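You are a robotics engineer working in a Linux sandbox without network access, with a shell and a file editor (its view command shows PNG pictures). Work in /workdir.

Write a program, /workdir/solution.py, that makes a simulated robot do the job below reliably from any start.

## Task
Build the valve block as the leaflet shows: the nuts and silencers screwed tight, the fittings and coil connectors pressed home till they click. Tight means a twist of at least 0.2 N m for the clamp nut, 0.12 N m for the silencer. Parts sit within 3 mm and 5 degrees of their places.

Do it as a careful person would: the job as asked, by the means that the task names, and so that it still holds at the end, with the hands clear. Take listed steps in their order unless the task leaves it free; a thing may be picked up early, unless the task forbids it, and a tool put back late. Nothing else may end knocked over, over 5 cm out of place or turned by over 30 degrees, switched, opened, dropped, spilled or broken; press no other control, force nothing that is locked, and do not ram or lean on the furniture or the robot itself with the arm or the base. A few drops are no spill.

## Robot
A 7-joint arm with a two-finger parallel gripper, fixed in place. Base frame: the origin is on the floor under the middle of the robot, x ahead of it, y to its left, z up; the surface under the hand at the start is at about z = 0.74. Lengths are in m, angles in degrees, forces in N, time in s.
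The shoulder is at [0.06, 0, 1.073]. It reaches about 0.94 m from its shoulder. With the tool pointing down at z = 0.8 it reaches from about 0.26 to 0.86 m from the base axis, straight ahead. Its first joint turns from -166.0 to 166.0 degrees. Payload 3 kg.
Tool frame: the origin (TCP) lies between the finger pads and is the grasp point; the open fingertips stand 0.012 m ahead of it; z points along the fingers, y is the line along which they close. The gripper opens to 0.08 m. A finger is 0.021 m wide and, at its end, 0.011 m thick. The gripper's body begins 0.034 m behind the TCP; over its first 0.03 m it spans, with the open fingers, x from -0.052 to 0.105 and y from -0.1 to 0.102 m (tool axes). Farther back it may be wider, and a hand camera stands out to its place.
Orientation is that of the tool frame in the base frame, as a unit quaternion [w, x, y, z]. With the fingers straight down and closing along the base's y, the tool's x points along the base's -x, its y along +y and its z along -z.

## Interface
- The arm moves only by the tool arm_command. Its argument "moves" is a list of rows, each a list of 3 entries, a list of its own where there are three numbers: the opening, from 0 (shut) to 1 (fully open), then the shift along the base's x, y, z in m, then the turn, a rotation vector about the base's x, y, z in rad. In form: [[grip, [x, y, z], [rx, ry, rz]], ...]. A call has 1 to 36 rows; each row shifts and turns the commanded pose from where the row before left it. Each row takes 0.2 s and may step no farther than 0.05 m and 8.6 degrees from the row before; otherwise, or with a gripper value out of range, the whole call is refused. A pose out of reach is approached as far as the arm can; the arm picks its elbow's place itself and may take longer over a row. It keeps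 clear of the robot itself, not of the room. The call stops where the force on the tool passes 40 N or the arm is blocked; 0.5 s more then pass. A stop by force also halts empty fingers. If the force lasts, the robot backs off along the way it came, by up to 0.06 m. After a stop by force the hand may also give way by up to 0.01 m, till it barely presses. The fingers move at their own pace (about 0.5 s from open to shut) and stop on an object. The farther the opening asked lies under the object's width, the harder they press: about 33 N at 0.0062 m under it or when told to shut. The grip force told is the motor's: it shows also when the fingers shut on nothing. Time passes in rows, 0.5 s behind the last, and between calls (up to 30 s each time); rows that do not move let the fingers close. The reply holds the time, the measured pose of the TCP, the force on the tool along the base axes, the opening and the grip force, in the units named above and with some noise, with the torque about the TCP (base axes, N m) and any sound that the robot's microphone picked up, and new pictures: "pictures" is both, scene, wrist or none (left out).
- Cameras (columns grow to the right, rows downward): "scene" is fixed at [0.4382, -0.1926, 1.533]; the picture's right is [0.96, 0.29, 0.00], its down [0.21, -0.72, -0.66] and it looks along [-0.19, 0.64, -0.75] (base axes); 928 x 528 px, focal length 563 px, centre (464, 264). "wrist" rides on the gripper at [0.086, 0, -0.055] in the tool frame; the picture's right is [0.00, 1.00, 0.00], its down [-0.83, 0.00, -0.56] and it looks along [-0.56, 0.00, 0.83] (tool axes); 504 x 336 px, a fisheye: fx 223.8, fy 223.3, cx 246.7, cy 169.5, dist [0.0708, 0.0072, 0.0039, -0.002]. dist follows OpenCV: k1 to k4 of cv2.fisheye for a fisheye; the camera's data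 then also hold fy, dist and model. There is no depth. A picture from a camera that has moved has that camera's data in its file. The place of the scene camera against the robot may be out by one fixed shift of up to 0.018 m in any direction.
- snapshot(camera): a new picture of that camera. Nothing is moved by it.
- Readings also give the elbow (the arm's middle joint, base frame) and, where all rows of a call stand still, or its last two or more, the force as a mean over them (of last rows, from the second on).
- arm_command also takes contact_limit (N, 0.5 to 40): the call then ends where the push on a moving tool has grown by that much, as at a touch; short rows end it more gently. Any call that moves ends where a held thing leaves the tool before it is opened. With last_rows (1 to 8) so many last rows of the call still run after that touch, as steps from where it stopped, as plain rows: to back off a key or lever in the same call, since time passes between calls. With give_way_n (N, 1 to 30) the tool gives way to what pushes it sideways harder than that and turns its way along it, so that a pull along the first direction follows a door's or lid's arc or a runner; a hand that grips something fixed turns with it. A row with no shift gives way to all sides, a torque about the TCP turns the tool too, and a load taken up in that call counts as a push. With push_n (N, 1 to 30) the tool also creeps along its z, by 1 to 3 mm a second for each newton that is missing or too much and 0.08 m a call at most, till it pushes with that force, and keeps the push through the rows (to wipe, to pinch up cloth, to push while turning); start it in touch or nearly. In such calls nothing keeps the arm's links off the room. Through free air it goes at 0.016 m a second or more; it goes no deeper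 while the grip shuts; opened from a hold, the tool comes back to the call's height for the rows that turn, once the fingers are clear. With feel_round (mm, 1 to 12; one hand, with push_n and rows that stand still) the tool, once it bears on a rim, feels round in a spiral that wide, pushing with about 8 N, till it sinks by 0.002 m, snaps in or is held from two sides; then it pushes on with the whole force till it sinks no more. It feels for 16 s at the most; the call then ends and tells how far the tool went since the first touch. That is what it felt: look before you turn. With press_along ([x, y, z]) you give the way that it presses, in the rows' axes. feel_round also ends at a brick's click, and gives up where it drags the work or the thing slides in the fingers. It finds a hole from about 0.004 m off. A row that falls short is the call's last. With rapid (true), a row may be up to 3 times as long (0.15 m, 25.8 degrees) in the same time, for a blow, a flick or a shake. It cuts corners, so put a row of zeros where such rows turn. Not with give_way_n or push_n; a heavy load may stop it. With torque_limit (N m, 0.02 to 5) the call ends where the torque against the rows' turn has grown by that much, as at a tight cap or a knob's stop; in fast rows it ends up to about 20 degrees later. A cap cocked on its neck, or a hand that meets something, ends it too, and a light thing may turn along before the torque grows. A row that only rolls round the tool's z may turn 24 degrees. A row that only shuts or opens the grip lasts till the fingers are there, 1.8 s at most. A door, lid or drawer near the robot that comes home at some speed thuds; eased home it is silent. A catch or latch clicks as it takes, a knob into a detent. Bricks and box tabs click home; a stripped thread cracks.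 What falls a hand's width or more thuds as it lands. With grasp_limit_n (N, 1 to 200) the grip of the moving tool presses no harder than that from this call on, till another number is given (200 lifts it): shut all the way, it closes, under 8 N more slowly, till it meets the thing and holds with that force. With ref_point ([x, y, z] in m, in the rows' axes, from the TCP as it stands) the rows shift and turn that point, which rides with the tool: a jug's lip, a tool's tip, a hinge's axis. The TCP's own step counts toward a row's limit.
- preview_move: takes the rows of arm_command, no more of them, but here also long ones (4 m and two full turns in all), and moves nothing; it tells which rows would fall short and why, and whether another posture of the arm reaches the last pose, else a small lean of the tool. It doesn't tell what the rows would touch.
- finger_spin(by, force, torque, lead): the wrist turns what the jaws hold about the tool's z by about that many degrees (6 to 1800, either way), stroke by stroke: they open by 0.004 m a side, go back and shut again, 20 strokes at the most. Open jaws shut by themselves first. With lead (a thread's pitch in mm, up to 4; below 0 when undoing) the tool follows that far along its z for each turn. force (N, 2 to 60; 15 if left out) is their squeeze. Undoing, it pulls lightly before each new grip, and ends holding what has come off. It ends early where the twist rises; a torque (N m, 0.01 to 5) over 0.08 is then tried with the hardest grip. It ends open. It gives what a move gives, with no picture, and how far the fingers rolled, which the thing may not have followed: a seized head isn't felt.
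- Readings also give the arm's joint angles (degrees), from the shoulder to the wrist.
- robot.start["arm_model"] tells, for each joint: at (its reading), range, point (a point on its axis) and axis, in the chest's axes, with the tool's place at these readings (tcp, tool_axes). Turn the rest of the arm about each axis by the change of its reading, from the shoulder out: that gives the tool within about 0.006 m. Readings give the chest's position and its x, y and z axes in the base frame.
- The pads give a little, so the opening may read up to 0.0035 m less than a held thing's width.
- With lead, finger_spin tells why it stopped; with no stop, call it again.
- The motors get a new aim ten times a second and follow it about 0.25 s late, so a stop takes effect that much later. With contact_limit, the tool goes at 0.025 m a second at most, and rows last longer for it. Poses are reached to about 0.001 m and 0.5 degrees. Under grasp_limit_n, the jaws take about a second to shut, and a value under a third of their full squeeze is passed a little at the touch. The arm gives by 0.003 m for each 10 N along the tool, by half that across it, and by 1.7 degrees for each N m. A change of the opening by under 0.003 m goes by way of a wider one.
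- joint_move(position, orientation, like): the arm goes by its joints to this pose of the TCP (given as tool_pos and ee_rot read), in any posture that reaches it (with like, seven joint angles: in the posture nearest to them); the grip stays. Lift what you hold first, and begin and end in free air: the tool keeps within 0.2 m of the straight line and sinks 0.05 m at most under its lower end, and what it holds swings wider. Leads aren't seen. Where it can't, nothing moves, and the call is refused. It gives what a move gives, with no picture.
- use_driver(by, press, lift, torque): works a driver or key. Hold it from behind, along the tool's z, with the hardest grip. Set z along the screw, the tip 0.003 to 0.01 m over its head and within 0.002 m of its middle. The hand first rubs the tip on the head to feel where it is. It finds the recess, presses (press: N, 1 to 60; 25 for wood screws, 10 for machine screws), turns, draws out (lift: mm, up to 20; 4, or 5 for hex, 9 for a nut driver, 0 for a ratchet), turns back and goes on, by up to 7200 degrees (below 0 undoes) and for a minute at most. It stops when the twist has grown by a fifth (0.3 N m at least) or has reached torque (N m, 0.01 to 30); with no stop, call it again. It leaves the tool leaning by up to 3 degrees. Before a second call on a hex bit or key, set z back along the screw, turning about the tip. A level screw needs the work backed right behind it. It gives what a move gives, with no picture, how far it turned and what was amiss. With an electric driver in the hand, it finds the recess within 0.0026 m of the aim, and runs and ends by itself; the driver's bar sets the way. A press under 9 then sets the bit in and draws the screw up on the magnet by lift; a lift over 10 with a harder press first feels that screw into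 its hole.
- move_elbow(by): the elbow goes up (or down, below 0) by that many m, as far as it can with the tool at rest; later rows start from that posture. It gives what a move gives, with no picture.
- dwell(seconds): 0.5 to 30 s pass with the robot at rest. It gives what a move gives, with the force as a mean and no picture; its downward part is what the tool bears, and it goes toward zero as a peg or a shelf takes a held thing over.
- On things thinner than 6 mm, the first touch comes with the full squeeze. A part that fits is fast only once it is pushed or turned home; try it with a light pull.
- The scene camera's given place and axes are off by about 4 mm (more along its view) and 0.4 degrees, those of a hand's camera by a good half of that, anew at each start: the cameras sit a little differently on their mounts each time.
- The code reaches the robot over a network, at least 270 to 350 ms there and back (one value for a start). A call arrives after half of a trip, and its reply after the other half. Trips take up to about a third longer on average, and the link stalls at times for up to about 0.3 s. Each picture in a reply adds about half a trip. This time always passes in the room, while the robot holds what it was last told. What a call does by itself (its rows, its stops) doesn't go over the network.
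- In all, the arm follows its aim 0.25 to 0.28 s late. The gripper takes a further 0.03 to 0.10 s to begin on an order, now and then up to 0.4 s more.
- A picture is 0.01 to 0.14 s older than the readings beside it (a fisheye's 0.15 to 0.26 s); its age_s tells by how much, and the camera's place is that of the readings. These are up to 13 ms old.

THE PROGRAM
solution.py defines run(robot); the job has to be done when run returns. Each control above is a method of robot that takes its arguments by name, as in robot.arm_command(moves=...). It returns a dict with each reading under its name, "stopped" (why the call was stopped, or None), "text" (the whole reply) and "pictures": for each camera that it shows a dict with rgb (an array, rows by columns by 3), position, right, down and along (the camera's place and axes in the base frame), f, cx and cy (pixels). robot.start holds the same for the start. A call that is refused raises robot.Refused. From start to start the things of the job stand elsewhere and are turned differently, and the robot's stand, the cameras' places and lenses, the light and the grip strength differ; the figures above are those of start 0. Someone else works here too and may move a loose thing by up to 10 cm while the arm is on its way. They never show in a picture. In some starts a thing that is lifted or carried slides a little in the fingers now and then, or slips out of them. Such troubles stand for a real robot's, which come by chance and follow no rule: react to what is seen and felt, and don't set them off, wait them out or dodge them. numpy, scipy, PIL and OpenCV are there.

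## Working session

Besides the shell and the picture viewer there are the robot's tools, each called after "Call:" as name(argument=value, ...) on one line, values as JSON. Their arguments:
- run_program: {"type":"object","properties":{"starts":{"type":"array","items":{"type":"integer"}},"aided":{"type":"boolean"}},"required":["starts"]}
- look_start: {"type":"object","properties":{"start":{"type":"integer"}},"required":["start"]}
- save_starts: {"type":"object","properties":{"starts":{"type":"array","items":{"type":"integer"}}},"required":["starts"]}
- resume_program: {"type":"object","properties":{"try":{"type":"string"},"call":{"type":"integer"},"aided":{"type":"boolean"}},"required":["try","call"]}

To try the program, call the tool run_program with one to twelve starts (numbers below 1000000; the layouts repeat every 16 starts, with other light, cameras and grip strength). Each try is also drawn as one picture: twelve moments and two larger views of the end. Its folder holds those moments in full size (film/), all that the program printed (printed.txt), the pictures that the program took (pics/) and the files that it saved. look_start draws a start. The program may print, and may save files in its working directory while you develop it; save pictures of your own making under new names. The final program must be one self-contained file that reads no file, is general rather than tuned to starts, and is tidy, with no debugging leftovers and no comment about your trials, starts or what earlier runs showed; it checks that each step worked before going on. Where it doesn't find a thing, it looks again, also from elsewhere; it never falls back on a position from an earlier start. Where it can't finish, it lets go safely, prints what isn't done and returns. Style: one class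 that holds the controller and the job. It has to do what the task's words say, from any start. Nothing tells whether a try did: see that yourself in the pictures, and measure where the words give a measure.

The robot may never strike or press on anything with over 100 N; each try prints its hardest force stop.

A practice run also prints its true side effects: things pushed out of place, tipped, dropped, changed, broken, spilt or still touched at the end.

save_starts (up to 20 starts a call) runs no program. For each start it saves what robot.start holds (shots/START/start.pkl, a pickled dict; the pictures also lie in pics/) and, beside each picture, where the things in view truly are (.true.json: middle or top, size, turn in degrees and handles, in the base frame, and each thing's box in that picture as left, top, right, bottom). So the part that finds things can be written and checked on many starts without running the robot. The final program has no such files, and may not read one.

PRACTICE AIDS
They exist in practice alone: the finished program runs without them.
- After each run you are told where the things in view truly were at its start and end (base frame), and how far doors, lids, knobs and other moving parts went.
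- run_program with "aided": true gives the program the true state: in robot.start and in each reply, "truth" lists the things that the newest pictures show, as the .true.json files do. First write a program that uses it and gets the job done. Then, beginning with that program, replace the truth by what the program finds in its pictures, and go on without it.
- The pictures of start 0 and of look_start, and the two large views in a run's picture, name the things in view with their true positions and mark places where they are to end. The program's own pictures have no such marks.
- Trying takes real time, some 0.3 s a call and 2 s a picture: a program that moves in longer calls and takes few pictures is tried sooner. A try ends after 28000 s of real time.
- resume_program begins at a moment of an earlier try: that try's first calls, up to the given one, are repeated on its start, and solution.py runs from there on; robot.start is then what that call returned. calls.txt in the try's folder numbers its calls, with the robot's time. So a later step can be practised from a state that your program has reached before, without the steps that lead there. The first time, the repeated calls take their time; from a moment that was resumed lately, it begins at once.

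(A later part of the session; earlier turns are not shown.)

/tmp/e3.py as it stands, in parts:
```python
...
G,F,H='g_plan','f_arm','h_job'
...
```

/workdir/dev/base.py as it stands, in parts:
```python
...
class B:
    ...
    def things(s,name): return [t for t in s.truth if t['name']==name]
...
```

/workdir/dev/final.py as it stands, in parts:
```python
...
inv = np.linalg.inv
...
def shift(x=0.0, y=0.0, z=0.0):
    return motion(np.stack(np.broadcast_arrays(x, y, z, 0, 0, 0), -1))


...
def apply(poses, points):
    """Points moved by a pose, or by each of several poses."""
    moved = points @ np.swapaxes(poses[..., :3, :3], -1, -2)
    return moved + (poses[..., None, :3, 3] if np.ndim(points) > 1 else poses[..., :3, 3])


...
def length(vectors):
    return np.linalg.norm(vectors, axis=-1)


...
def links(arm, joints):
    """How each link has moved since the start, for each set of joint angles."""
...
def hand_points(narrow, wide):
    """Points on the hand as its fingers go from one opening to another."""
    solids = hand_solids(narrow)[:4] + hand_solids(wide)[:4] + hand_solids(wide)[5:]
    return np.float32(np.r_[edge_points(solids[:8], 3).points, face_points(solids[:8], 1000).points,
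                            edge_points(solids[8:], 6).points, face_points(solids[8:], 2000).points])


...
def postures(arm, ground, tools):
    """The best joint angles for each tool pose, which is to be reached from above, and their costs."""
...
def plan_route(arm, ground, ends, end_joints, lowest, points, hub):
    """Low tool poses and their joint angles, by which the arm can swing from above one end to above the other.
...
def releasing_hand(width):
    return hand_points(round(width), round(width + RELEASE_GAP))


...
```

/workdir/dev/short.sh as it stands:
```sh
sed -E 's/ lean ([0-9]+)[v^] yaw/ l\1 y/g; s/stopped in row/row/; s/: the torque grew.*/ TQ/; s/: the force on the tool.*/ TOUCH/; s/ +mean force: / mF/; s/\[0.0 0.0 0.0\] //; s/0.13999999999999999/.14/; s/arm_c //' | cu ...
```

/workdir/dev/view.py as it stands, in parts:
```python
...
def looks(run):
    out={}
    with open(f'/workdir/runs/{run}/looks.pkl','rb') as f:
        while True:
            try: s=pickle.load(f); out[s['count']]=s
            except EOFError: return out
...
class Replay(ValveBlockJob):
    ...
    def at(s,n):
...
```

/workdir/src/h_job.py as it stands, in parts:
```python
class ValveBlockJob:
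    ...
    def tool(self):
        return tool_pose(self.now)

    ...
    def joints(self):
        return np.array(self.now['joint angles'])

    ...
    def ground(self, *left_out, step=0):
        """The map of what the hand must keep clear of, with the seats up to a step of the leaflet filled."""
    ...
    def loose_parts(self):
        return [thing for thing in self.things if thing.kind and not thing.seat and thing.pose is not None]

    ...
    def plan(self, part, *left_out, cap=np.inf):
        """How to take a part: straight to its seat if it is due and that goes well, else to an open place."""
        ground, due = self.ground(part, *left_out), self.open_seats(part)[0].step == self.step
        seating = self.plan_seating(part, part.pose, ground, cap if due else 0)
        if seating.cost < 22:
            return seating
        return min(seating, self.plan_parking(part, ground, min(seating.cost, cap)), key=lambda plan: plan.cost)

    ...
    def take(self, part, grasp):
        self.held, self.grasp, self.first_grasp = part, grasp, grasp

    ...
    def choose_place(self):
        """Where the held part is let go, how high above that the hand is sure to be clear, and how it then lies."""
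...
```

```bash
cd /workdir/runs/024_start187; n=$(grep -n "MISHAP the hand met" log.txt | cut -d: -f1); sed -n "$((n-14)),$((n+1))p" log.txt | sh ../../dev/short.sh 150; echo; n=$(grep -n "MISHAP no clear" log.txt | head -1 | cut -d: -f1); sed -n "$((n-42)),$((n+8))p" log.txt | sh ../../dev/short.sh 150
```

```text
  #275 look
    identify q0.56 seen1.45 [92.2 88.8 0.0] l0 y 49.7
 <inspect  fitting [92.2 88.8 0.0] l0 y 49.7 cpu 0.9
 >plan fitting [92.2 88.8 0.0] l0 y 49.7
 <plan plan fitting cost 3.1 seats True w14/30 at [92.2 88.8 31.0] l0 y -190.3 cpu 0.9
 >pick plan fitting cost 3.1 seats True w14/30 at [92.2 88.8 31.0] l0 y -190.3
  #276 557s joint   -> [92.6 89.2 99.7] l0 y -190.1 F[1.2 -0.5 0.5] Tz0.02 w29.9 g0  
  #277 558s 3x [0.0 0.0 -39.0] r0 g30  -> [92.6 89.9 60.4] l0 y -190.2 F[-0.5 0.9 0.3] Tz0.00 w29.9 g0  
  #278 look
  >refit fitting [92.2 88.8 0.0] l0 y -10.3 
     settle q0.45 seen1.77 moved [0.1 -0.0 -0.0] [0.0 -0.0 -22.4]
  <refit True fitting [92.3 88.8 0.0] l0 y -10.3 cpu 0.1
  #279 561s 2x [0.1 -0.0 -6.0] r0 g30  -> [91.4 90.1 55.1] l0 y -190.2 F[0.6 0.6 0.1] Tz0.03 w29.9 g0  
  #280 562s 5x [0.0 0.0 -24.0] r0 g30 conta=4.0 -> [91.8 88.9 50.6] l0 y -190.2 F[-0.7 -0.5 1.5] Tz-0.03 w29.9 g0 STOP row 3 TOUCH
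  MISHAP the hand met something
<move  plan fitting cost 3.0 seats True w14/30 at [92.4 88.9 31.0] l0 y -223.7 cpu 2.5

  #479 980s joint   -> [-237.7 36.6 107.6] l0 y -240.3 F[-0.4 -0.6 -0.1] Tz0.01 w25.5 g0  
  #480 981s 4x [0.0 0.0 -63.2] r0 g26  -> [-238.7 37.3 45.2] l0 y -240.2 F[-0.3 -0.1 0.5] Tz-0.01 w25.5 g0  
  #481 look
  >refit clamp bar [-242.0 34.4 7.8] l90 y 18.1 
     settle q0.83 seen0.81 moved [0.3 0.7 0.0] [0.0 -0.0 -0.1]
  <refit True clamp bar [-242.2 35.1 7.8] l90 y 18.0 cpu 0.2
  #482 984s 2x [0.3 0.7 -6.0] r0 g26  -> [-238.4 38.5 39.2] l0 y -240.2 F[-0.3 0.3 -1.6] Tz0.00 w25.5 g0  
  #483 986s 5x [0.0 0.0 -24.0] r0 g26 conta=4.0 -> [-238.0 37.8 15.1] l0 y -240.2 F[-0.9 -0.2 -0.1] Tz0.02 w25.5 g0  
  #484 987s 1x r0 g0  -> [-238.0 37.7 15.0] l0 y -240.5 F[-0.8 -0.2 -0.3] Tz0.04 w9.7 g21 mF[-0.13, 0.37, 0.17]
  #485 988s 3x [0.0 0.0 12.0] r0 g0 conta=10 -> [-237.7 37.8 27.1] l0 y -240.5 F[0.2 -0.3 -1.1] Tz-0.01 w9.7 g22  
   grasp [0.1 5.0 7.2] [0.000 -1.000 0.000]
 >park
  >choose_place
  <choose_place release [-254.3 23.3 7.9] l90 y 20.6 spare 0 end [-254.3 23.3 7.9] l90 y 20.6 cpu 2.5
  #486 992s 1x [0.0 0.0 13.4] r0 g0  -> [-238.5 37.8 39.6] l0 y -240.5 F[0.4 -0.1 -1.2] Tz0.01 w9.7 g20  
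  #487 993s joint   -> [-250.1 26.2 40.3] l0 y -240.1 F[-0.1 -0.3 -1.3] Tz0.01 w9.7 g21  
  #488 look
  >refit_held 
     settle q0.76 seen0.60 moved [-0.1 0.1 -0.3] [-0.7 -0.4 0.1]
     settle q0.77 seen0.60 moved [1.8 6.8 0.1] [-0.4 -0.6 0.1]
    grasp [0.0 5.2 7.5] [-0.002 -1.000 -0.009]
  #489 996s 3x [0.2 -0.2 -12.8] r1 g0 conta=3 -> [-249.4 25.6 27.8] l1 y -240.0 F[-0.9 0.4 -0.5] Tz-0.02 w9.7 g21  
  #490 999s 10x [0.0 0.0 -15.0] r0 g0 conta=2 -> [-250.1 25.7 15.0] l1 y -240.0 F[-0.1 -0.9 0.0] Tz0.02 w9.7 g21 STOP row 10 TOUCH
  >topple
   #491 1000s 1x r0 g30  -> [-250.1 25.7 14.9] l1 y -240.0 F[0.1 -0.2 0.5] Tz0.00 w29.7 g0 mF[0.19, 0.03, 0.06]
   #492 1002s 5x [-9.6 2.6 8.4] r0 g30  -> [-258.5 20.8 23.0] l1 y -240.0 F[-0.1 -0.4 -0.4] Tz-0.02 w29.7 g0  
   #493 1003s 2x [-3.9 1.1 2.2] r0 g30  -> [-261.4 19.4 25.6] l1 y -240.0 F[-0.1 -0.3 -0.1] Tz0.00 w29.8 g0  
   #494 1004s 3x [-4.8 1.3 1.0] r0 g30  -> [-265.9 15.9 25.6] l1 y -240.0 F[1.0 0.7 0.3] Tz-0.02 w29.7 g0  
   #495 1006s 3x [-6.8 1.8 0.1] r0 g30  -> [-272.3 12.4 26.6] l1 y -240.0 F[-0.2 0.1 0.3] Tz0.01 w29.8 g0  
   #496 1009s 9x [2.9 -0.8 20.0] r0 g30  -> [-269.4 13.8 46.4] l1 y -240.0 F[-0.2 -0.9 0.4] Tz0.01 w29.7 g0  
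  >let_go
   #497 1010s 1x r0 g17  -> [-269.6 13.7 46.6] l1 y -240.0 F[-0.1 0.5 -0.1] Tz0.01 w16.9 g0 mF[0.06, -0.13, -0.04]
   #498 1012s 5x [0.0 0.0 25.0] r0 g17  -> [-269.9 14.0 71.1] l1 y -240.0 F[0.1 -0.2 -0.1] Tz0.00 w16.9 g0  
<move  plan clamp bar cost 44.6 seats False w10/26 at [-250.0 25.8 14.9] l0 y -239.8 cpu 9.2
>choose
 >plan clamp bar [-254.3 23.3 7.9] l90 y 20.6
 <plan plan clamp bar cost inf seats False cpu 0.5
 >plan clamp bar [-254.3 23.3 7.9] l90 y 20.6
 <plan plan clamp bar cost 44.6 seats False w10/26 at [-250.0 25.8 14.9] l0 y -239.8 cpu 0.8
<choose plan clamp bar cost 44.6 seats False w10/26 at [-250.0 25.8 14.9] l0 y -239.8 cpu 1.3
>move plan clamp bar cost 44.6 seats False w10/26 at [-250.0 25.8 14.9] l0 y -239.8
 >inspect clamp bar [-254.3 23.3 7.9] l90 y 20.6  25.700
  MISHAP no clear way for the hand
 <inspect  clamp bar [-254.3 23.3 7.9] l90 y 20.6 cpu 1.4
<move  plan clamp bar cost 44.6 seats False w10/26 at [-250.0 25.8 14.9] l0 y -239.8 cpu 1.4
#499 1016s 4x [0.0 0.0 20.0] r0 g17  -> [-269.4 13.4 91.5] l1 y -240.0 F[0.4 -0.3 0.2] Tz-0.02 w16.9 g0  
#500 1020s 4x [0.0 0.0 20.0] r0 g17  -> [-269.4 13.4 110.6] l1 y -240.0 F[-0.3 -0.7 -0.2] Tz0.00 w16.9 g0  
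#501 1022s 4x [0.0 0.0 20.0] r0 g17  -> [-269.1 14.2 132.4] l1 y -240.0 F[-0.4 -0.3 0.4] Tz0.02 w16.9 g0  
#502 1025s 4x [0.0 0.0 20.0] r0 g17  -> [-269.2 13.2 151.4] l1 y -240.0 F[-0.1 -0.8 0.5] Tz-0.05 w16.9 g0  
#503 1028s 4x [0.0 0.0 20.0] r0 g17  -> [-269.1 14.1 170.5] l1 y -240.0 F[-0.2 -0.3 -0.4] Tz0.02 w16.9 g0  
#504 1030s 4x [0.0 0.0 20.0] r0 g17  -> [-269.8 14.2 190.8] l1 y -240.0 F[0.0 -0.1 -0.8] Tz0.00 w16.9 g0  
```

```bash
cd /workdir/runs/024_start196; n=$(grep -n "MISHAP the blue valve slipped" log.txt | cut -d: -f1); sed -n "$((n-10)),\$p" log.txt | grep -v "^ *silencer\|^ *fitting\|^ *nut\|^ *connector\|leaflet\|^ *holder\|^ *rest\|^ *clamp\|green valve\|red valve\|blanking\|settle\|refit\|^ *manifold\| look$" | sh ../../dev/short.sh 140 | awk '/joint/{c++; if(p) next; p=1; print; next}{p=0; print}' | head -120
```

```text
  #324 668s joint   -> [-249.9 95.7 101.5] l0 y -180.5 F[-0.3 0.5 0.6] Tz0.03 w36.3 g0  
  #325 670s 2x [0.0 0.0 -30.0] r0 g37  -> [-249.9 95.6 71.9] l0 y -180.5 F[-0.3 0.9 0.5] Tz0.03 w36.3 g0  
  #327 672s 2x [0.2 -0.1 -6.0] r0 g37  -> [-250.0 95.7 65.4] l0 y -180.5 F[0.2 0.5 0.6] Tz-0.01 w36.3 g0  
  #328 674s 5x [0.0 0.0 -24.0] r0 g37 conta=4.0 -> [-250.1 95.8 41.2] l0 y -180.5 F[-0.1 -0.4 -0.3] Tz0.00 w36.3 g0  
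  #329 675s 1x r0 g0  -> [-250.0 95.5 41.3] l0 y -180.5 F[-0.1 -0.7 1.0] Tz0.00 w20.6 g34 mF[0.01, 0.12, 0.04]
  #330 676s 3x [0.0 0.0 12.0] r0 g0 conta=10 -> [-249.9 95.6 53.1] l0 y -180.5 F[-0.4 0.2 -1.7] Tz0.02 w9.1 g34  
  MISHAP the blue valve slipped out of the fingers
<move  plan blue valve cost 0.2 seats True w21/37 at [-250.1 95.0 40.6] l0 y -180.4 cpu 2.0
#331 678s 4x [0.0 0.0 20.0] r0 g7  -> [-249.3 95.0 73.1] l0 y -180.5 F[0.1 0.6 -0.9] Tz0.02 w9.9 g12  
#332 680s 6x [0.0 0.0 141.9] r0 g7  -> [-249.3 95.4 214.7] l0 y -180.5 F[0.2 -0.1 -1.0] Tz0.01 w9.9 g11  
#333 684s joint   -> [-24.1 -1.4 214.6] l0 y 75.2 F[0.5 -0.3 -1.6] Tz0.00 w9.9 g12  
>survey 
   identify q0.83 seen3.23 [244.9 25.2 0.0] l0 y -0.2
   identify q0.62 seen3.20 [-34.1 125.6 10.4] l6 y -12.3
   identify q0.53 seen2.32 [20.3 136.1 -0.0] l0 y -0.2
   identify q0.29 seen0.42 [236.4 332.9 0.1] l0 y -28.9
   identify q0.24 seen0.40 [181.8 325.3 41.7] l34 y -126.9
   identify q0.61 seen3.06 [218.3 179.0 0.1] l0 y 36.5
   identify q0.48 seen3.48 [168.5 126.3 0.1] l0 y -209.8
   identify q0.64 seen1.89 [-213.9 -39.9 0.1] l0 y 82.1
   identify q0.49 seen2.27 [-5.6 216.8 0.1] l0 y -42.4
   identify q0.39 seen2.38 [-78.7 198.5 0.1] l0 y 78.8
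   identify q0.39 seen2.39 [-78.7 198.5 0.1] l0 y 78.7
 >corner_views 
  #343 717s joint   -> [-264.2 -38.2 214.6] l0 y -215.2 F[0.3 -0.2 -1.3] Tz0.00 w9.9 g12  
  #344 718s 2x [0.0 0.0 -25.0] r0 g7  -> [-263.8 -38.9 189.4] l0 y -215.2 F[-0.1 -0.5 -1.1] Tz0.00 w9.9 g12  
  #346 723s joint   -> [-255.4 117.1 189.9] l10 y -145.2 F[-0.1 0.3 -1.8] Tz0.00 w9.9 g12  
  #348 727s 1x [0.0 0.0 -10.3] r0 g7  -> [-246.7 271.6 180.0] l20 y -75.5 F[-1.0 0.1 -0.9] Tz-0.03 w9.9 g11  
  #350 730s 1x [0.0 0.0 10.3] r0 g7  -> [-247.1 271.8 190.6] l20 y -75.5 F[-0.9 0.1 -0.9] Tz0.02 w9.9 g11  
  #351 732s joint   -> [264.1 -41.9 189.8] l0 y -115.0 F[0.2 -0.6 -1.1] Tz0.01 w9.9 g12  
 <corner_views  cpu 4.3
   identify q0.83 seen4.54 [245.0 25.3 0.0] l0 y -0.1
   identify q0.65 seen4.56 [-34.0 125.2 11.1] l6 y -12.3
   identify q0.58 seen3.71 [20.3 135.9 -0.0] l0 y -180.2
   identify q0.17 seen0.65 [223.3 328.1 11.8] l89 y -181.2
   identify q0.16 seen0.72 [210.8 336.1 3.4] l7 y 14.1
   identify q0.14 seen0.83 [212.5 332.7 0.1] l0 y 6.0
   identify q0.48 seen5.31 [168.7 126.4 0.1] l0 y 35.3
   identify q0.51 seen4.25 [218.4 179.2 0.1] l0 y -142.4
   identify q0.52 seen4.23 [218.4 179.2 0.1] l0 y -144.9
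   identify q0.61 seen3.01 [-213.9 -40.0 0.1] l0 y -97.4
   identify q0.48 seen3.38 [-5.7 216.8 0.1] l0 y -42.4
   identify q0.41 seen3.94 [-78.8 198.4 0.1] l0 y -101.1
   identify q0.41 seen3.94 [-78.8 198.4 0.1] l0 y -101.0
 #355 764s 2x [0.0 0.0 25.0] r0 g7  -> [266.3 325.5 215.6] l0 y -115.0 F[-0.1 2.2 -1.4] Tz0.02 w9.9 g11  
 #356 771s joint   -> [-113.1 -45.4 215.2] l0 y 32.4 F[0.0 -0.4 -0.9] Tz0.02 w9.9 g12  
   identify q0.84 seen5.68 [245.1 25.3 0.0] l0 y -0.1
   identify q0.70 seen5.24 [-33.9 125.1 11.1] l6 y -12.1
   identify q0.56 seen3.93 [20.3 135.7 -0.0] l0 y -180.1
   identify q0.11 seen3.85 [218.4 200.1 11.0] l90 y 38.4
   identify q0.48 seen6.00 [168.6 126.3 0.1] l0 y -49.1
   identify q0.31 seen4.56 [218.3 179.2 0.1] l0 y -35.2
   identify q0.46 seen4.83 [-79.0 198.3 0.1] l0 y -10.9
   identify q0.57 seen2.26 [-214.2 -40.1 0.1] l0 y -187.3
   identify q0.57 seen2.26 [-214.2 -40.1 0.1] l0 y -187.4
   identify q0.35 seen4.38 [-5.9 216.9 0.1] l0 y 47.6
   identify q0.52 seen1.08 [-198.2 417.0 10.7] l90 y 3.3
   identify q0.52 seen1.07 [-198.1 417.4 10.7] l90 y 2.5
    blue valve 
<survey   cpu 70.2
>choose
 MISHAP a part is missing
#366 812s 4x [0.0 0.0 20.0] r0 g7  -> [200.3 32.8 234.6] l0 y 75.6 F[0.4 -0.3 -0.3] Tz0.02 w9.9 g11  
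#367 814s joint   -> [18.3 3.7 234.7] l0 y 77.8 F[0.1 -0.4 -1.4] Tz0.03 w9.9 g12  
#368 816s 2x [0.0 0.0 -20.0] r0 g7  -> [17.4 3.7 214.8] l0 y 77.8 F[-1.0 -0.1 -1.4] Tz0.03 w9.9 g12  
#370 820s joint   -> [-147.4 -5.1 214.7] l0 y 89.3 F[0.0 -0.7 -0.5] Tz-0.01 w9.9 g12  
>survey 
   identify q0.84 seen3.13 [245.1 25.2 0.0] l0 y -0.2
   identify q0.62 seen3.34 [-34.0 125.5 10.5] l6 y -192.2
   identify q0.45 seen2.37 [20.3 136.1 -0.0] l0 y -180.2
   identify q0.38 seen0.44 [-226.3 -112.1 28.0] l90 y 57.1
   identify q0.30 seen0.04 [163.2 353.0 28.0] l90 y -122.6
   identify q0.35 seen0.07 [208.0 337.0 28.0] l90 y 57.4
   identify q0.64 seen3.45 [168.7 126.4 0.1] l0 y 17.3
   identify q0.60 seen3.04 [218.2 179.2 0.1] l0 y 4.1
   identify q0.63 seen1.76 [-214.3 -40.1 0.1] l0 y 82.7
   identify q0.45 seen2.71 [-78.9 198.3 0.1] l0 y -11.2
   identify q0.42 seen2.56 [-5.7 216.9 0.1] l0 y -43.9
   identify q0.41 seen2.57 [-5.6 216.9 0.1] l0 y 46.4
 >corner_views 
  #378 848s joint   -> [-264.1 -38.4 214.7] l0 y -215.2 F[0.3 -0.9 -1.6] Tz-0.02 w9.9 g12  
  #379 850s 2x [0.0 0.0 -25.0] r0 g7  -> [-265.0 -38.8 190.2] l0 y -215.2 F[-0.2 0.3 -1.1] Tz0.04 w9.9 g12  
  #381 854s joint   -> [-256.4 116.8 190.5] l10 y -145.6 F[0.5 -0.1 -2.1] Tz0.00 w9.9 g12  
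  #383 858s 1x [0.0 0.0 -10.3] r0 g7  -> [-248.0 272.1 179.7] l20 y -75.4 F[0.7 0.2 -1.7] Tz-0.02 w9.9 g12  
  #385 861s 1x [0.0 0.0 10.3] r0 g7  -> [-248.2 272.1 189.7] l20 y -75.5 F[-0.2 0.0 -1.9] Tz0.00 w9.9 g12  
  #386 863s joint   -> [263.6 -42.1 189.8] l0 y -115.3 F[1.3 0.0 -1.2] Tz-0.01 w9.9 g12  
 <corner_views  cpu 4.0
   identify q0.84 seen4.47 [245.2 25.2 0.0] l0 y -0.2
   identify q0.65 seen4.72 [-34.1 125.2 11.0] l6 y -12.3
   identify q0.53 seen3.70 [20.2 136.0 -0.0] l0 y -180.2
   identify q0.35 seen0.08 [129.8 354.4 28.0] l90 y -123.7
   identify q0.14 seen0.79 [212.2 336.1 0.1] l0 y 5.4
   identify q0.16 seen0.70 [196.1 301.1 11.0] l90 y -85.3
   identify q0.58 seen5.34 [168.8 126.4 0.1] l0 y 10.9
   identify q0.51 seen4.20 [218.4 179.3 0.1] l0 y -132.3
   identify q0.61 seen2.89 [-214.2 -40.1 0.1] l0 y -186.6
   identify q0.45 seen4.25 [-78.7 198.2 0.1] l0 y -191.8
   identify q0.43 seen3.67 [-5.7 216.9 0.1] l0 y -43.5
   identify q0.43 seen3.67 [-5.7 216.9 0.1] l0 y -43.3
 #390 895s 2x [0.0 0.0 25.0] r0 g7  -> [266.0 325.9 215.2] l0 y -115.1 F[0.2 0.0 -0.5] Tz-0.01 w9.9 g12  
 #391 899s joint   -> [-48.4 9.7 214.8] l0 y -242.7 F[0.6 0.2 -1.5] Tz0.03 w9.9 g12  
   identify q0.77 seen4.61 [245.0 25.4 0.0] l0 y -0.0
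   identify q0.67 seen4.27 [-34.2 125.2 11.3] l6 y -192.2
   identify q0.59 seen3.39 [20.1 135.9 -0.0] l0 y -0.1
   identify q0.22 seen0.82 [224.9 331.2 43.1] l32 y -10.2
   identify q0.10 seen0.72 [190.2 303.0 11.0] l90 y -110.4
   identify q0.53 seen5.60 [168.3 126.6 0.1] l0 y 9.4
   identify q0.50 seen4.55 [218.2 179.3 0.1] l0 y -180.4
   identify q0.61 seen3.48 [-214.2 -40.3 0.1] l0 y 84.2
   identify q0.53 seen4.43 [-79.0 198.1 0.1] l0 y -11.6
   identify q0.52 seen4.27 [-6.0 216.9 0.1] l0 y -43.5
    blue valve 
<survey   cpu 66.3
>choose
 MISHAP a part is missing
#401 938s 4x [0.0 0.0 20.0] r0 g7  -> [199.6 -67.7 235.0] l0 y 64.7 F[-0.1 -0.1 -0.9] Tz-0.02 w9.9 g12  
#402 941s joint   -> [13.2 12.5 235.0] l0 y 74.2 F[-0.1 0.2 -1.5] Tz-0.01 w9.9 g12  
#403 942s 2x [0.0 0.0 -20.0] r0 g7  -> [13.2 13.0 215.0] l0 y 74.2 F[0.9 -0.4 -1.2] Tz0.00 w9.9 g12  
#405 945s joint   -> [-172.8 -2.9 215.0] l0 y -255.8 F[0.6 0.6 -1.0] Tz0.02 w9.9 g12  
#410 953s 4x [0.0 0.0 20.0] r0 g7  -> [-0.3 161.8 235.2] l0 y -269.6 F[1.2 0.0 0.2] Tz0.01 w6.0 g0  
```

```bash
cd /workdir/runs; ctx(){ n=$(grep -n "$2" 024_start$1/log.txt | sed -n "${5:-1}p" | cut -d: -f1); sed -n "$((n-$3)),$((n+$4))p" 024_start$1/log.txt | sh ../dev/short.sh 150; echo ======; }; ctx 185 "MISHAP the arm finds" 11 0; ctx 185 "MISHAP the arm finds" 9 0 4; ctx 205 "MISHAP the arm finds" 11 0; ctx 198 "MISHAP the hand met" 7 0; ctx 197 "MISHAP the manifold" 12 0; grep -n "STOP" 024_start185/log.txt | grep -v "TOUCH\|torque\|snap\|click\|sank" | sh ../dev/short.sh 220 | head -5; grep -n "^>move" 024_start185/log.txt | cut -c1-120 | head -12
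```

```text
 >plan fitting [167.9 -105.7 -0.0] l0 y -226.8
 <plan plan fitting cost 13.9 seats True w14/30 at [164.5 -99.4 28.9] l20 y -241.8 cpu 15.1
<choose plan fitting cost 13.9 seats True w14/30 at [164.5 -99.4 28.9] l20 y -241.8 cpu 27.5
>move plan fitting cost 13.9 seats True w14/30 at [164.5 -99.4 28.9] l20 y -241.8
 >inspect fitting [167.9 -105.7 -0.0] l0 y -226.8  30.000
  #205 472s 2x [0.0 0.0 26.1] r0 g21  -> [-18.9 -33.5 100.0] l2 y -179.9 F[-0.1 -0.3 -0.2] Tz0.02 w20.9 g0  
  #206 472s joint   -> [-18.9 -33.5 100.0] l2 y -179.9 F[-0.1 -0.3 -0.2] Tz0.02 w20.9 g0  
  #207 475s 3x [0.0 0.0 50.0] r0 g21  -> [-18.4 -33.7 150.0] l2 y -179.9 F[0.5 0.0 -0.8] Tz0.01 w20.9 g0  
  #208 475s joint   -> [-18.4 -33.7 150.0] l2 y -179.9 F[0.5 0.0 -0.8] Tz0.01 w20.9 g0  
  #209 478s 3x [0.0 0.0 60.0] r0 g21  -> [-18.0 -33.9 210.5] l2 y -179.9 F[0.7 -0.5 0.3] Tz0.01 w20.9 g0  
  #210 478s joint   -> [-18.0 -33.9 210.5] l2 y -179.9 F[0.7 -0.5 0.3] Tz0.01 w20.9 g0  
  MISHAP the arm finds no way
======
  #258 643s joint   -> [126.4 -56.6 100.3] l40 y -229.7 F[-0.8 -0.4 1.5] Tz-0.01 w30.1 g0  
  #259 644s 1x [0.0 0.0 -7.4] r0 g30  -> [126.6 -56.5 92.9] l40 y -229.7 F[-0.2 0.2 -0.4] Tz0.03 w30.1 g0  
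  #260 look
  #261 648s 1x [0.0 0.0 17.4] r0 g30  -> [126.6 -57.0 110.3] l40 y -229.7 F[-0.4 1.0 -0.3] Tz-0.01 w30.1 g0  
  #262 648s joint   -> [126.6 -57.0 110.3] l40 y -229.7 F[-0.4 1.0 -0.3] Tz-0.01 w30.1 g0  
  #263 650s 3x [0.0 0.0 50.0] r0 g30  -> [126.7 -56.6 160.2] l40 y -229.6 F[-0.2 -0.2 0.5] Tz0.01 w30.1 g0  
  #264 650s joint   -> [126.7 -56.6 160.2] l40 y -229.6 F[-0.2 -0.2 0.5] Tz0.01 w30.1 g0  
  #265 652s 3x [0.0 0.0 60.0] r0 g30  -> [127.0 -57.1 220.6] l40 y -229.7 F[0.1 0.3 -0.6] Tz-0.03 w30.1 g0  
  #266 652s joint   -> [127.0 -57.1 220.6] l40 y -229.7 F[0.1 0.3 -0.6] Tz-0.03 w30.1 g0  
  MISHAP the arm finds no way
======
  #309 669s 3x [0.0 0.0 12.0] r0 g0 conta=10 -> [-231.3 242.1 31.9] l30 y -96.0 F[0.1 0.6 -1.6] Tz0.02 w55.8 g29  
   grasp [-3.0 -0.0 22.5] [0.500 -0.000 -0.866]
 >park
  >choose_place
  <choose_place release [-251.7 -50.0 0.1] l0 y -90.0 spare 0 end [-251.7 -50.0 0.1] l0 y -90.0 cpu 2.0
  #310 673s 4x [0.0 0.0 82.2] r0 g0  -> [-232.2 242.6 114.1] l30 y -96.0 F[0.4 0.5 -1.7] Tz0.00 w55.8 g29  
  #311 673s joint   -> [-232.2 242.6 114.1] l30 y -96.0 F[0.4 0.5 -1.7] Tz0.00 w55.8 g29  
  #312 675s 3x [0.0 0.0 50.0] r0 g0  -> [-230.1 241.9 164.6] l30 y -96.0 F[0.3 -1.2 -1.1] Tz-0.01 w55.8 g30  
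  #313 675s joint   -> [-230.1 241.9 164.6] l30 y -96.0 F[0.3 -1.2 -1.1] Tz-0.01 w55.8 g30  
  #314 677s 3x [0.0 0.0 60.0] r0 g0  -> [-230.5 240.5 222.9] l30 y -96.0 F[0.0 0.6 -2.0] Tz-0.01 w55.8 g29  
  #315 677s joint   -> [-230.5 240.5 222.9] l30 y -96.0 F[0.0 0.6 -2.0] Tz-0.01 w55.8 g29  
  MISHAP the arm finds no way
======
  #460 914s 4x [0.0 0.0 -54.9] r0 g43  -> [118.2 223.6 45.4] l0 y -242.5 F[-0.7 -0.3 -0.3] Tz0.01 w42.3 g0  
  #461 look
  >refit nut [118.6 223.2 0.1] l0 y -242.5 
     settle q0.74 seen1.83 moved [-0.6 0.1 -0.0] [-0.0 0.0 -2.3]
  <refit True nut [118.5 222.6 0.1] l0 y -242.5 cpu 0.1
  #462 916s 2x [-0.6 0.1 -6.0] r0 g43  -> [118.5 223.6 39.6] l0 y -242.5 F[-0.5 0.5 0.5] Tz-0.04 w42.3 g0  
  #463 919s 5x [0.0 0.0 -24.0] r0 g43 conta=4.0 -> [118.6 223.6 17.9] l0 y -242.5 F[-0.7 0.2 0.2] Tz-0.03 w42.3 g0 STOP row 5 TOUCH
  MISHAP the hand met something
======
   #348 695s 10x [0.0 0.0 -14.0] r0 g0 conta=4 -> [18.9 16.2 60.2] l10 y -180.1 F[-0.2 0.0 0.7] Tz-0.03 w55.3 g41 STOP row 6 TOUCH
   #349 697s 6x r0 g0 push_=12 -> [18.9 16.3 60.2] l10 y -180.1 F[-2.5 -2.0 10.9] Tz-0.04 w55.3 g41 mF[-2.26, -2.43, 10.68]
   #350 714s 6x r0 g0 push_=12 feel_=3 -> [21.7 16.7 60.1] l10 y -180.8 F[1.8 0.5 7.2] Tz0.04 w55.3 g41 mF[0.01, -0.1, 7.23] | the tool went since the
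   #351 716s 6x r0 g0 push_=12 -> [21.5 16.6 60.0] l10 y -180.1 F[-0.7 0.3 12.1] Tz0.00 w55.3 g40 mF[-0.01, 0.65, 10.8]
  <press_home False cpu 0.0
  #352 717s 2x [0.0 0.0 3.6] r0 g0  -> [21.7 16.1 60.1] l10 y -180.0 F[0.4 0.9 4.9] Tz0.01 w55.3 g41  
  #353 719s 4x [0.0 0.0 15.1] r0 g0 conta=10 -> [21.9 15.0 74.0] l10 y -180.0 F[1.2 -0.1 -0.4] Tz0.02 w55.3 g41  
  #354 look
  >refit_manifold 
   >refit manifold [-0.0 0.0 -0.0] l0 y 0.0  
      settle q0.53 seen0.41 moved [0.4 -0.1 0.0] [-0.0 -0.0 -0.1]
   <refit False manifold [-0.0 0.0 -0.0] l0 y 0.0 cpu 0.3
   MISHAP the manifold is not where it was
======
122:   #44 112s 10x [0.0 0.0 -13.0] r0 g0 conta=4 -> [-121.3 -28.6 52.8] l2 y -134.9 F[-0.2 -0.4 0.8] Tz0.01 w23.4 g37 STOP row 7 TOUCH
225:   #111 246s 10x [0.0 0.0 -13.0] r0 g0 conta=4 -> [120.2 -28.9 52.5] l9 y -195.1 F[0.0 0.1 0.5] Tz0.02 w23.3 g37 STOP row 8 TOUCH
388:   #199 434s 11x [0.0 0.0 -15.0] r0 g0 conta=4 -> [-18.1 -34.6 57.2] l2 y -180.0 F[0.9 -0.8 0.8] Tz0.00 w13.1 g37 STOP row 5 TOUCH
697:  #287 745s 5x [0.0 0.0 -24.0] r0 g30 conta=4.0 -> [167.5 -106.3 33.2] l30 y -233.7 F[-1.0 -0.2 -0.2] Tz-0.06 w30.1 g0 STOP row 5 TOUCH
773:  #323 813s 10x [0.0 0.0 -15.0] r0 g0 conta=2 -> [192.4 151.6 13.9] l1 y -149.5 F[0.2 0.4 -0.9] Tz-0.02 w15.2 g37 STOP row 10 TOUCH
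82:>move plan silencer cost 0.6 seats True w24/40 at [279.0 160.6 26.0] lean 0v yaw -219.8
183:>move plan silencer cost 5.8 seats True w24/40 at [294.7 292.1 25.9] lean 10v yaw -2.1
290:>move plan fitting cost 0.6 seats True w14/30 at [-74.5 187.7 26.5] lean 0v yaw -184.9
348:>move plan fitting cost 1.1 seats True w14/30 at [35.1 206.2 26.5] lean 0v yaw -266.4
406:>move plan fitting cost 13.9 seats True w14/30 at [164.5 -99.4 28.9] lean 20v yaw -241.8
473:>move plan fitting cost 21.9 seats True w14/30 at [163.6 -99.8 28.9] lean 20v yaw -237.7
537:>move plan fitting cost 29.0 seats True w14/30 at [165.6 -102.8 28.4] lean 20v yaw -238.5
604:>move plan fitting cost 23.2 seats True w14/30 at [168.3 -106.5 32.6] lean 30v yaw -232.2
679:>move plan fitting cost 38.7 seats True w14/30 at [168.0 -106.6 32.6] lean 30v yaw -234.3
733:>move plan clamp bar cost 20.5 seats False w16/32 at [-12.7 115.8 25.2] lean 0v yaw -180.8
788:>move plan green valve cost 0.6 seats True w21/37 at [-113.8 217.2 40.6] lean 0v yaw -203.7
848:>move plan blanking block cost 1.9 seats True w56/72 at [-257.4 230.4 22.1] lean 0v yaw -229.4
```

```bash
cd /workdir/dev; export OMP_NUM_THREADS=1; cat > q2.py <<'E'
from view import *
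np.set_printoptions(suppress=True,linewidth=200)
import glob
for d in sorted(glob.glob('/workdir/runs/02[2-4]*')):
    r=os.path.basename(d); last=None
    for n,s in looks(r).items():
        q=np.array(s['q'])
        if abs(q[2])>55 and (last is None or abs(q-last).max()>10): print(r,n,q.round(), np.degrees(np.arccos(-s['tool'][2,2])).round()); last=q
j=Replay('024_start185'); j.at(max(k for k in j.looks if k<205)); print('from',j.joints.round())
part=min(j.loose_parts(),key=lambda p:length(p.pose[:2,3]-j.arm.pivots[0,:2]))
p=j.plan(part); T=p.start@p.approach; q,c=postures(j.arm,j.ground(),T[None]); print(p.cost,q.round(),c)
t,qq=plan_route(j.arm,j.ground(),np.array([j.aim,T]),np.r_[[j.joints],q],100,hand_points(21,21),apply(j.table.pose,100*Y)); print(t[:,:3,3].round(),qq.round())
print(j.arm.pivots.round())
E
python3 q2.py; grep -n "force\|40" ../runs/024_start185/calls.txt | head -5; grep -n "passed\|passes" ../runs/024_start185/log.txt | sh short.sh 200
```

```text
023_start185 119 [ -41.  -32.   93.  169.   75.   33. -113.] 0.0
023_start185 254 [-50. -88.  69. 167.  69.  93. -38.] 0.0
024_start185 119 [ -41.  -32.   92.  168.   74.   33. -113.] 0.0
from [ 38.   7.  10. 161.   1.  10. -42.]
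13.851615111721957 [[-57. -37. 112. 168.  70.  46. -45.]] [5.40797413]
[[306. 282. 100.]
 [240. 100. 100.]] [[ 38.   1.  11. 162.   5.  16. -45.]
 [-33. -58.  87. 172.  65.  72. -44.]]
[[ 60.   0. 333.]
 [ 60.   0. 333.]
 [ 50. -29. 647.]
 [ 76.  49. 656.]
 [190. 397. 514.]
 [190. 397. 514.]
 [218. 480. 407.]]
40:40 103.9 s snapshot
60:60 140.4 s arm_command
108:108 240.8 s arm_command
140:140 299.2 s arm_command
182:182 404.6 s arm_command
```

```bash
cd /workdir/dev; export OMP_NUM_THREADS=1; cat > q3.py <<'E'
from view import *
np.set_printoptions(suppress=True,linewidth=200,precision=1)
j=Replay('024_start205'); j.at(max(k for k in j.looks if k<309)); print('from',j.joints.round())
part=j.things[-1]; T=j.manifold.pose@shift(-231.3,242.1,31.9)@inv(shift(*(inv(j.manifold.pose)@j.tool)[:3,3]))@inv(j.manifold.pose)@j.tool
j.width=56; j.take(part,inv(shift(z=12)@part.pose)@T); j.st=dict(j.st,tool=T); j.aim=T
rel,sp,end=j.choose_place(); G=rel@j.grasp; g=j.ground(); q,c=postures(j.arm,g,G[None]); print(q.round(),c)
pts=np.r_[releasing_hand(56), apply(inv(j.grasp), part.shape.edges.points)]
t,qq=plan_route(j.arm,g,np.array([T,G]),np.r_[[j.joints],q],50,pts,apply(j.table.pose,100*Y)); print(apply(inv(j.table.pose),t[:,:3,3]).round(),qq.round())
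print('wall',[w.corners[:,0].max() for w in j.table.walls],'shoulder',apply(inv(j.table.pose),j.arm.pivots[0]))
for a,b in zip(qq,qq[1:]):
  for q in np.linspace(a,b,7):
    m=links(j.arm,q[None])[0]; tool=m[6]@j.arm.tool; L=inv(j.table.pose)
    print(q.round(),'tcp',apply(L,tool[:3,3]),'hand minx',apply(L@tool,pts)[:,0].min().round(),'wrist minx',apply(L@m[5],j.arm.wrist)[:,0].min().round(),'elbow',apply(L@m[2],j.arm.pivots[3]))
E
python3 q3.py; sed -n '/MISHAP the arm finds/,$p' ../runs/024_start205/log.txt | grep -v "identify\|settle" | grep -A12 "^>park\|^>insert" | head -20 | sh short.sh 150
```

```text
from [  92.   79.  -30.   46.   11.   37. -136.]
>insert
 >park
  >choose_place
  <choose_place release [-251.4 -49.4 0.1] l0 y -90.1 spare 0 end [-251.4 -49.4 0.1] l0 y -90.1 cpu 1.7
  #328 717s joint   -> [-250.8 -40.5 215.6] l30 y -269.9 F[0.1 -0.6 -2.1] Tz0.00 w55.8 g29  
  #329 721s 11x [0.0 0.0 -168.9] r0 g0  -> [-252.1 -41.6 45.4] l30 y -269.9 F[-0.5 0.7 -1.1] Tz0.01 w55.8 g29  
  #330 look
  >refit_held 
    grasp [-3.2 -0.1 23.0] [0.498 0.000 -0.867]
  #331 723s 3x [-0.1 0.1 -12.5] r0 g0 conta=3 -> [-252.0 -41.0 33.5] l30 y -269.9 F[-0.1 0.1 -0.9] Tz-0.01 w55.8 g29  
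  #332 726s 10x [0.0 0.0 -15.0] r0 g0 conta=2 -> [-251.5 -40.4 21.4] l30 y -269.9 F[0.4 -0.4 0.0] Tz0.01 w55.8 g29 STOP row 10 TOUCH
  >let_go
   #333 728s 1x r0 g63  -> [-251.8 -41.4 21.4] l30 y -269.9 F[-0.5 -0.7 -0.8] Tz0.00 w62.7 g0 mF[-0.14, 0.11, -0.17]Traceback (most recent call last):
  File "/workdir/dev/q3.py", line 6, in <module>
    rel,sp,end=j.choose_place(); G=rel@j.grasp; g=j.ground(); q,c=postures(j.arm,g,G[None]); print(q.round(),c)
               ~~~~~~~~~~~~~~^^
  File "/workdir/dev/final.py", line 1437, in choose_place
    later, hand = self.ground(step=self.open_seats(part)[0].step - 1), releasing_hand(self.width)
                                   ~~~~~~~~~~~~~~~~~~~~~^^^
IndexError: list index out of range
```

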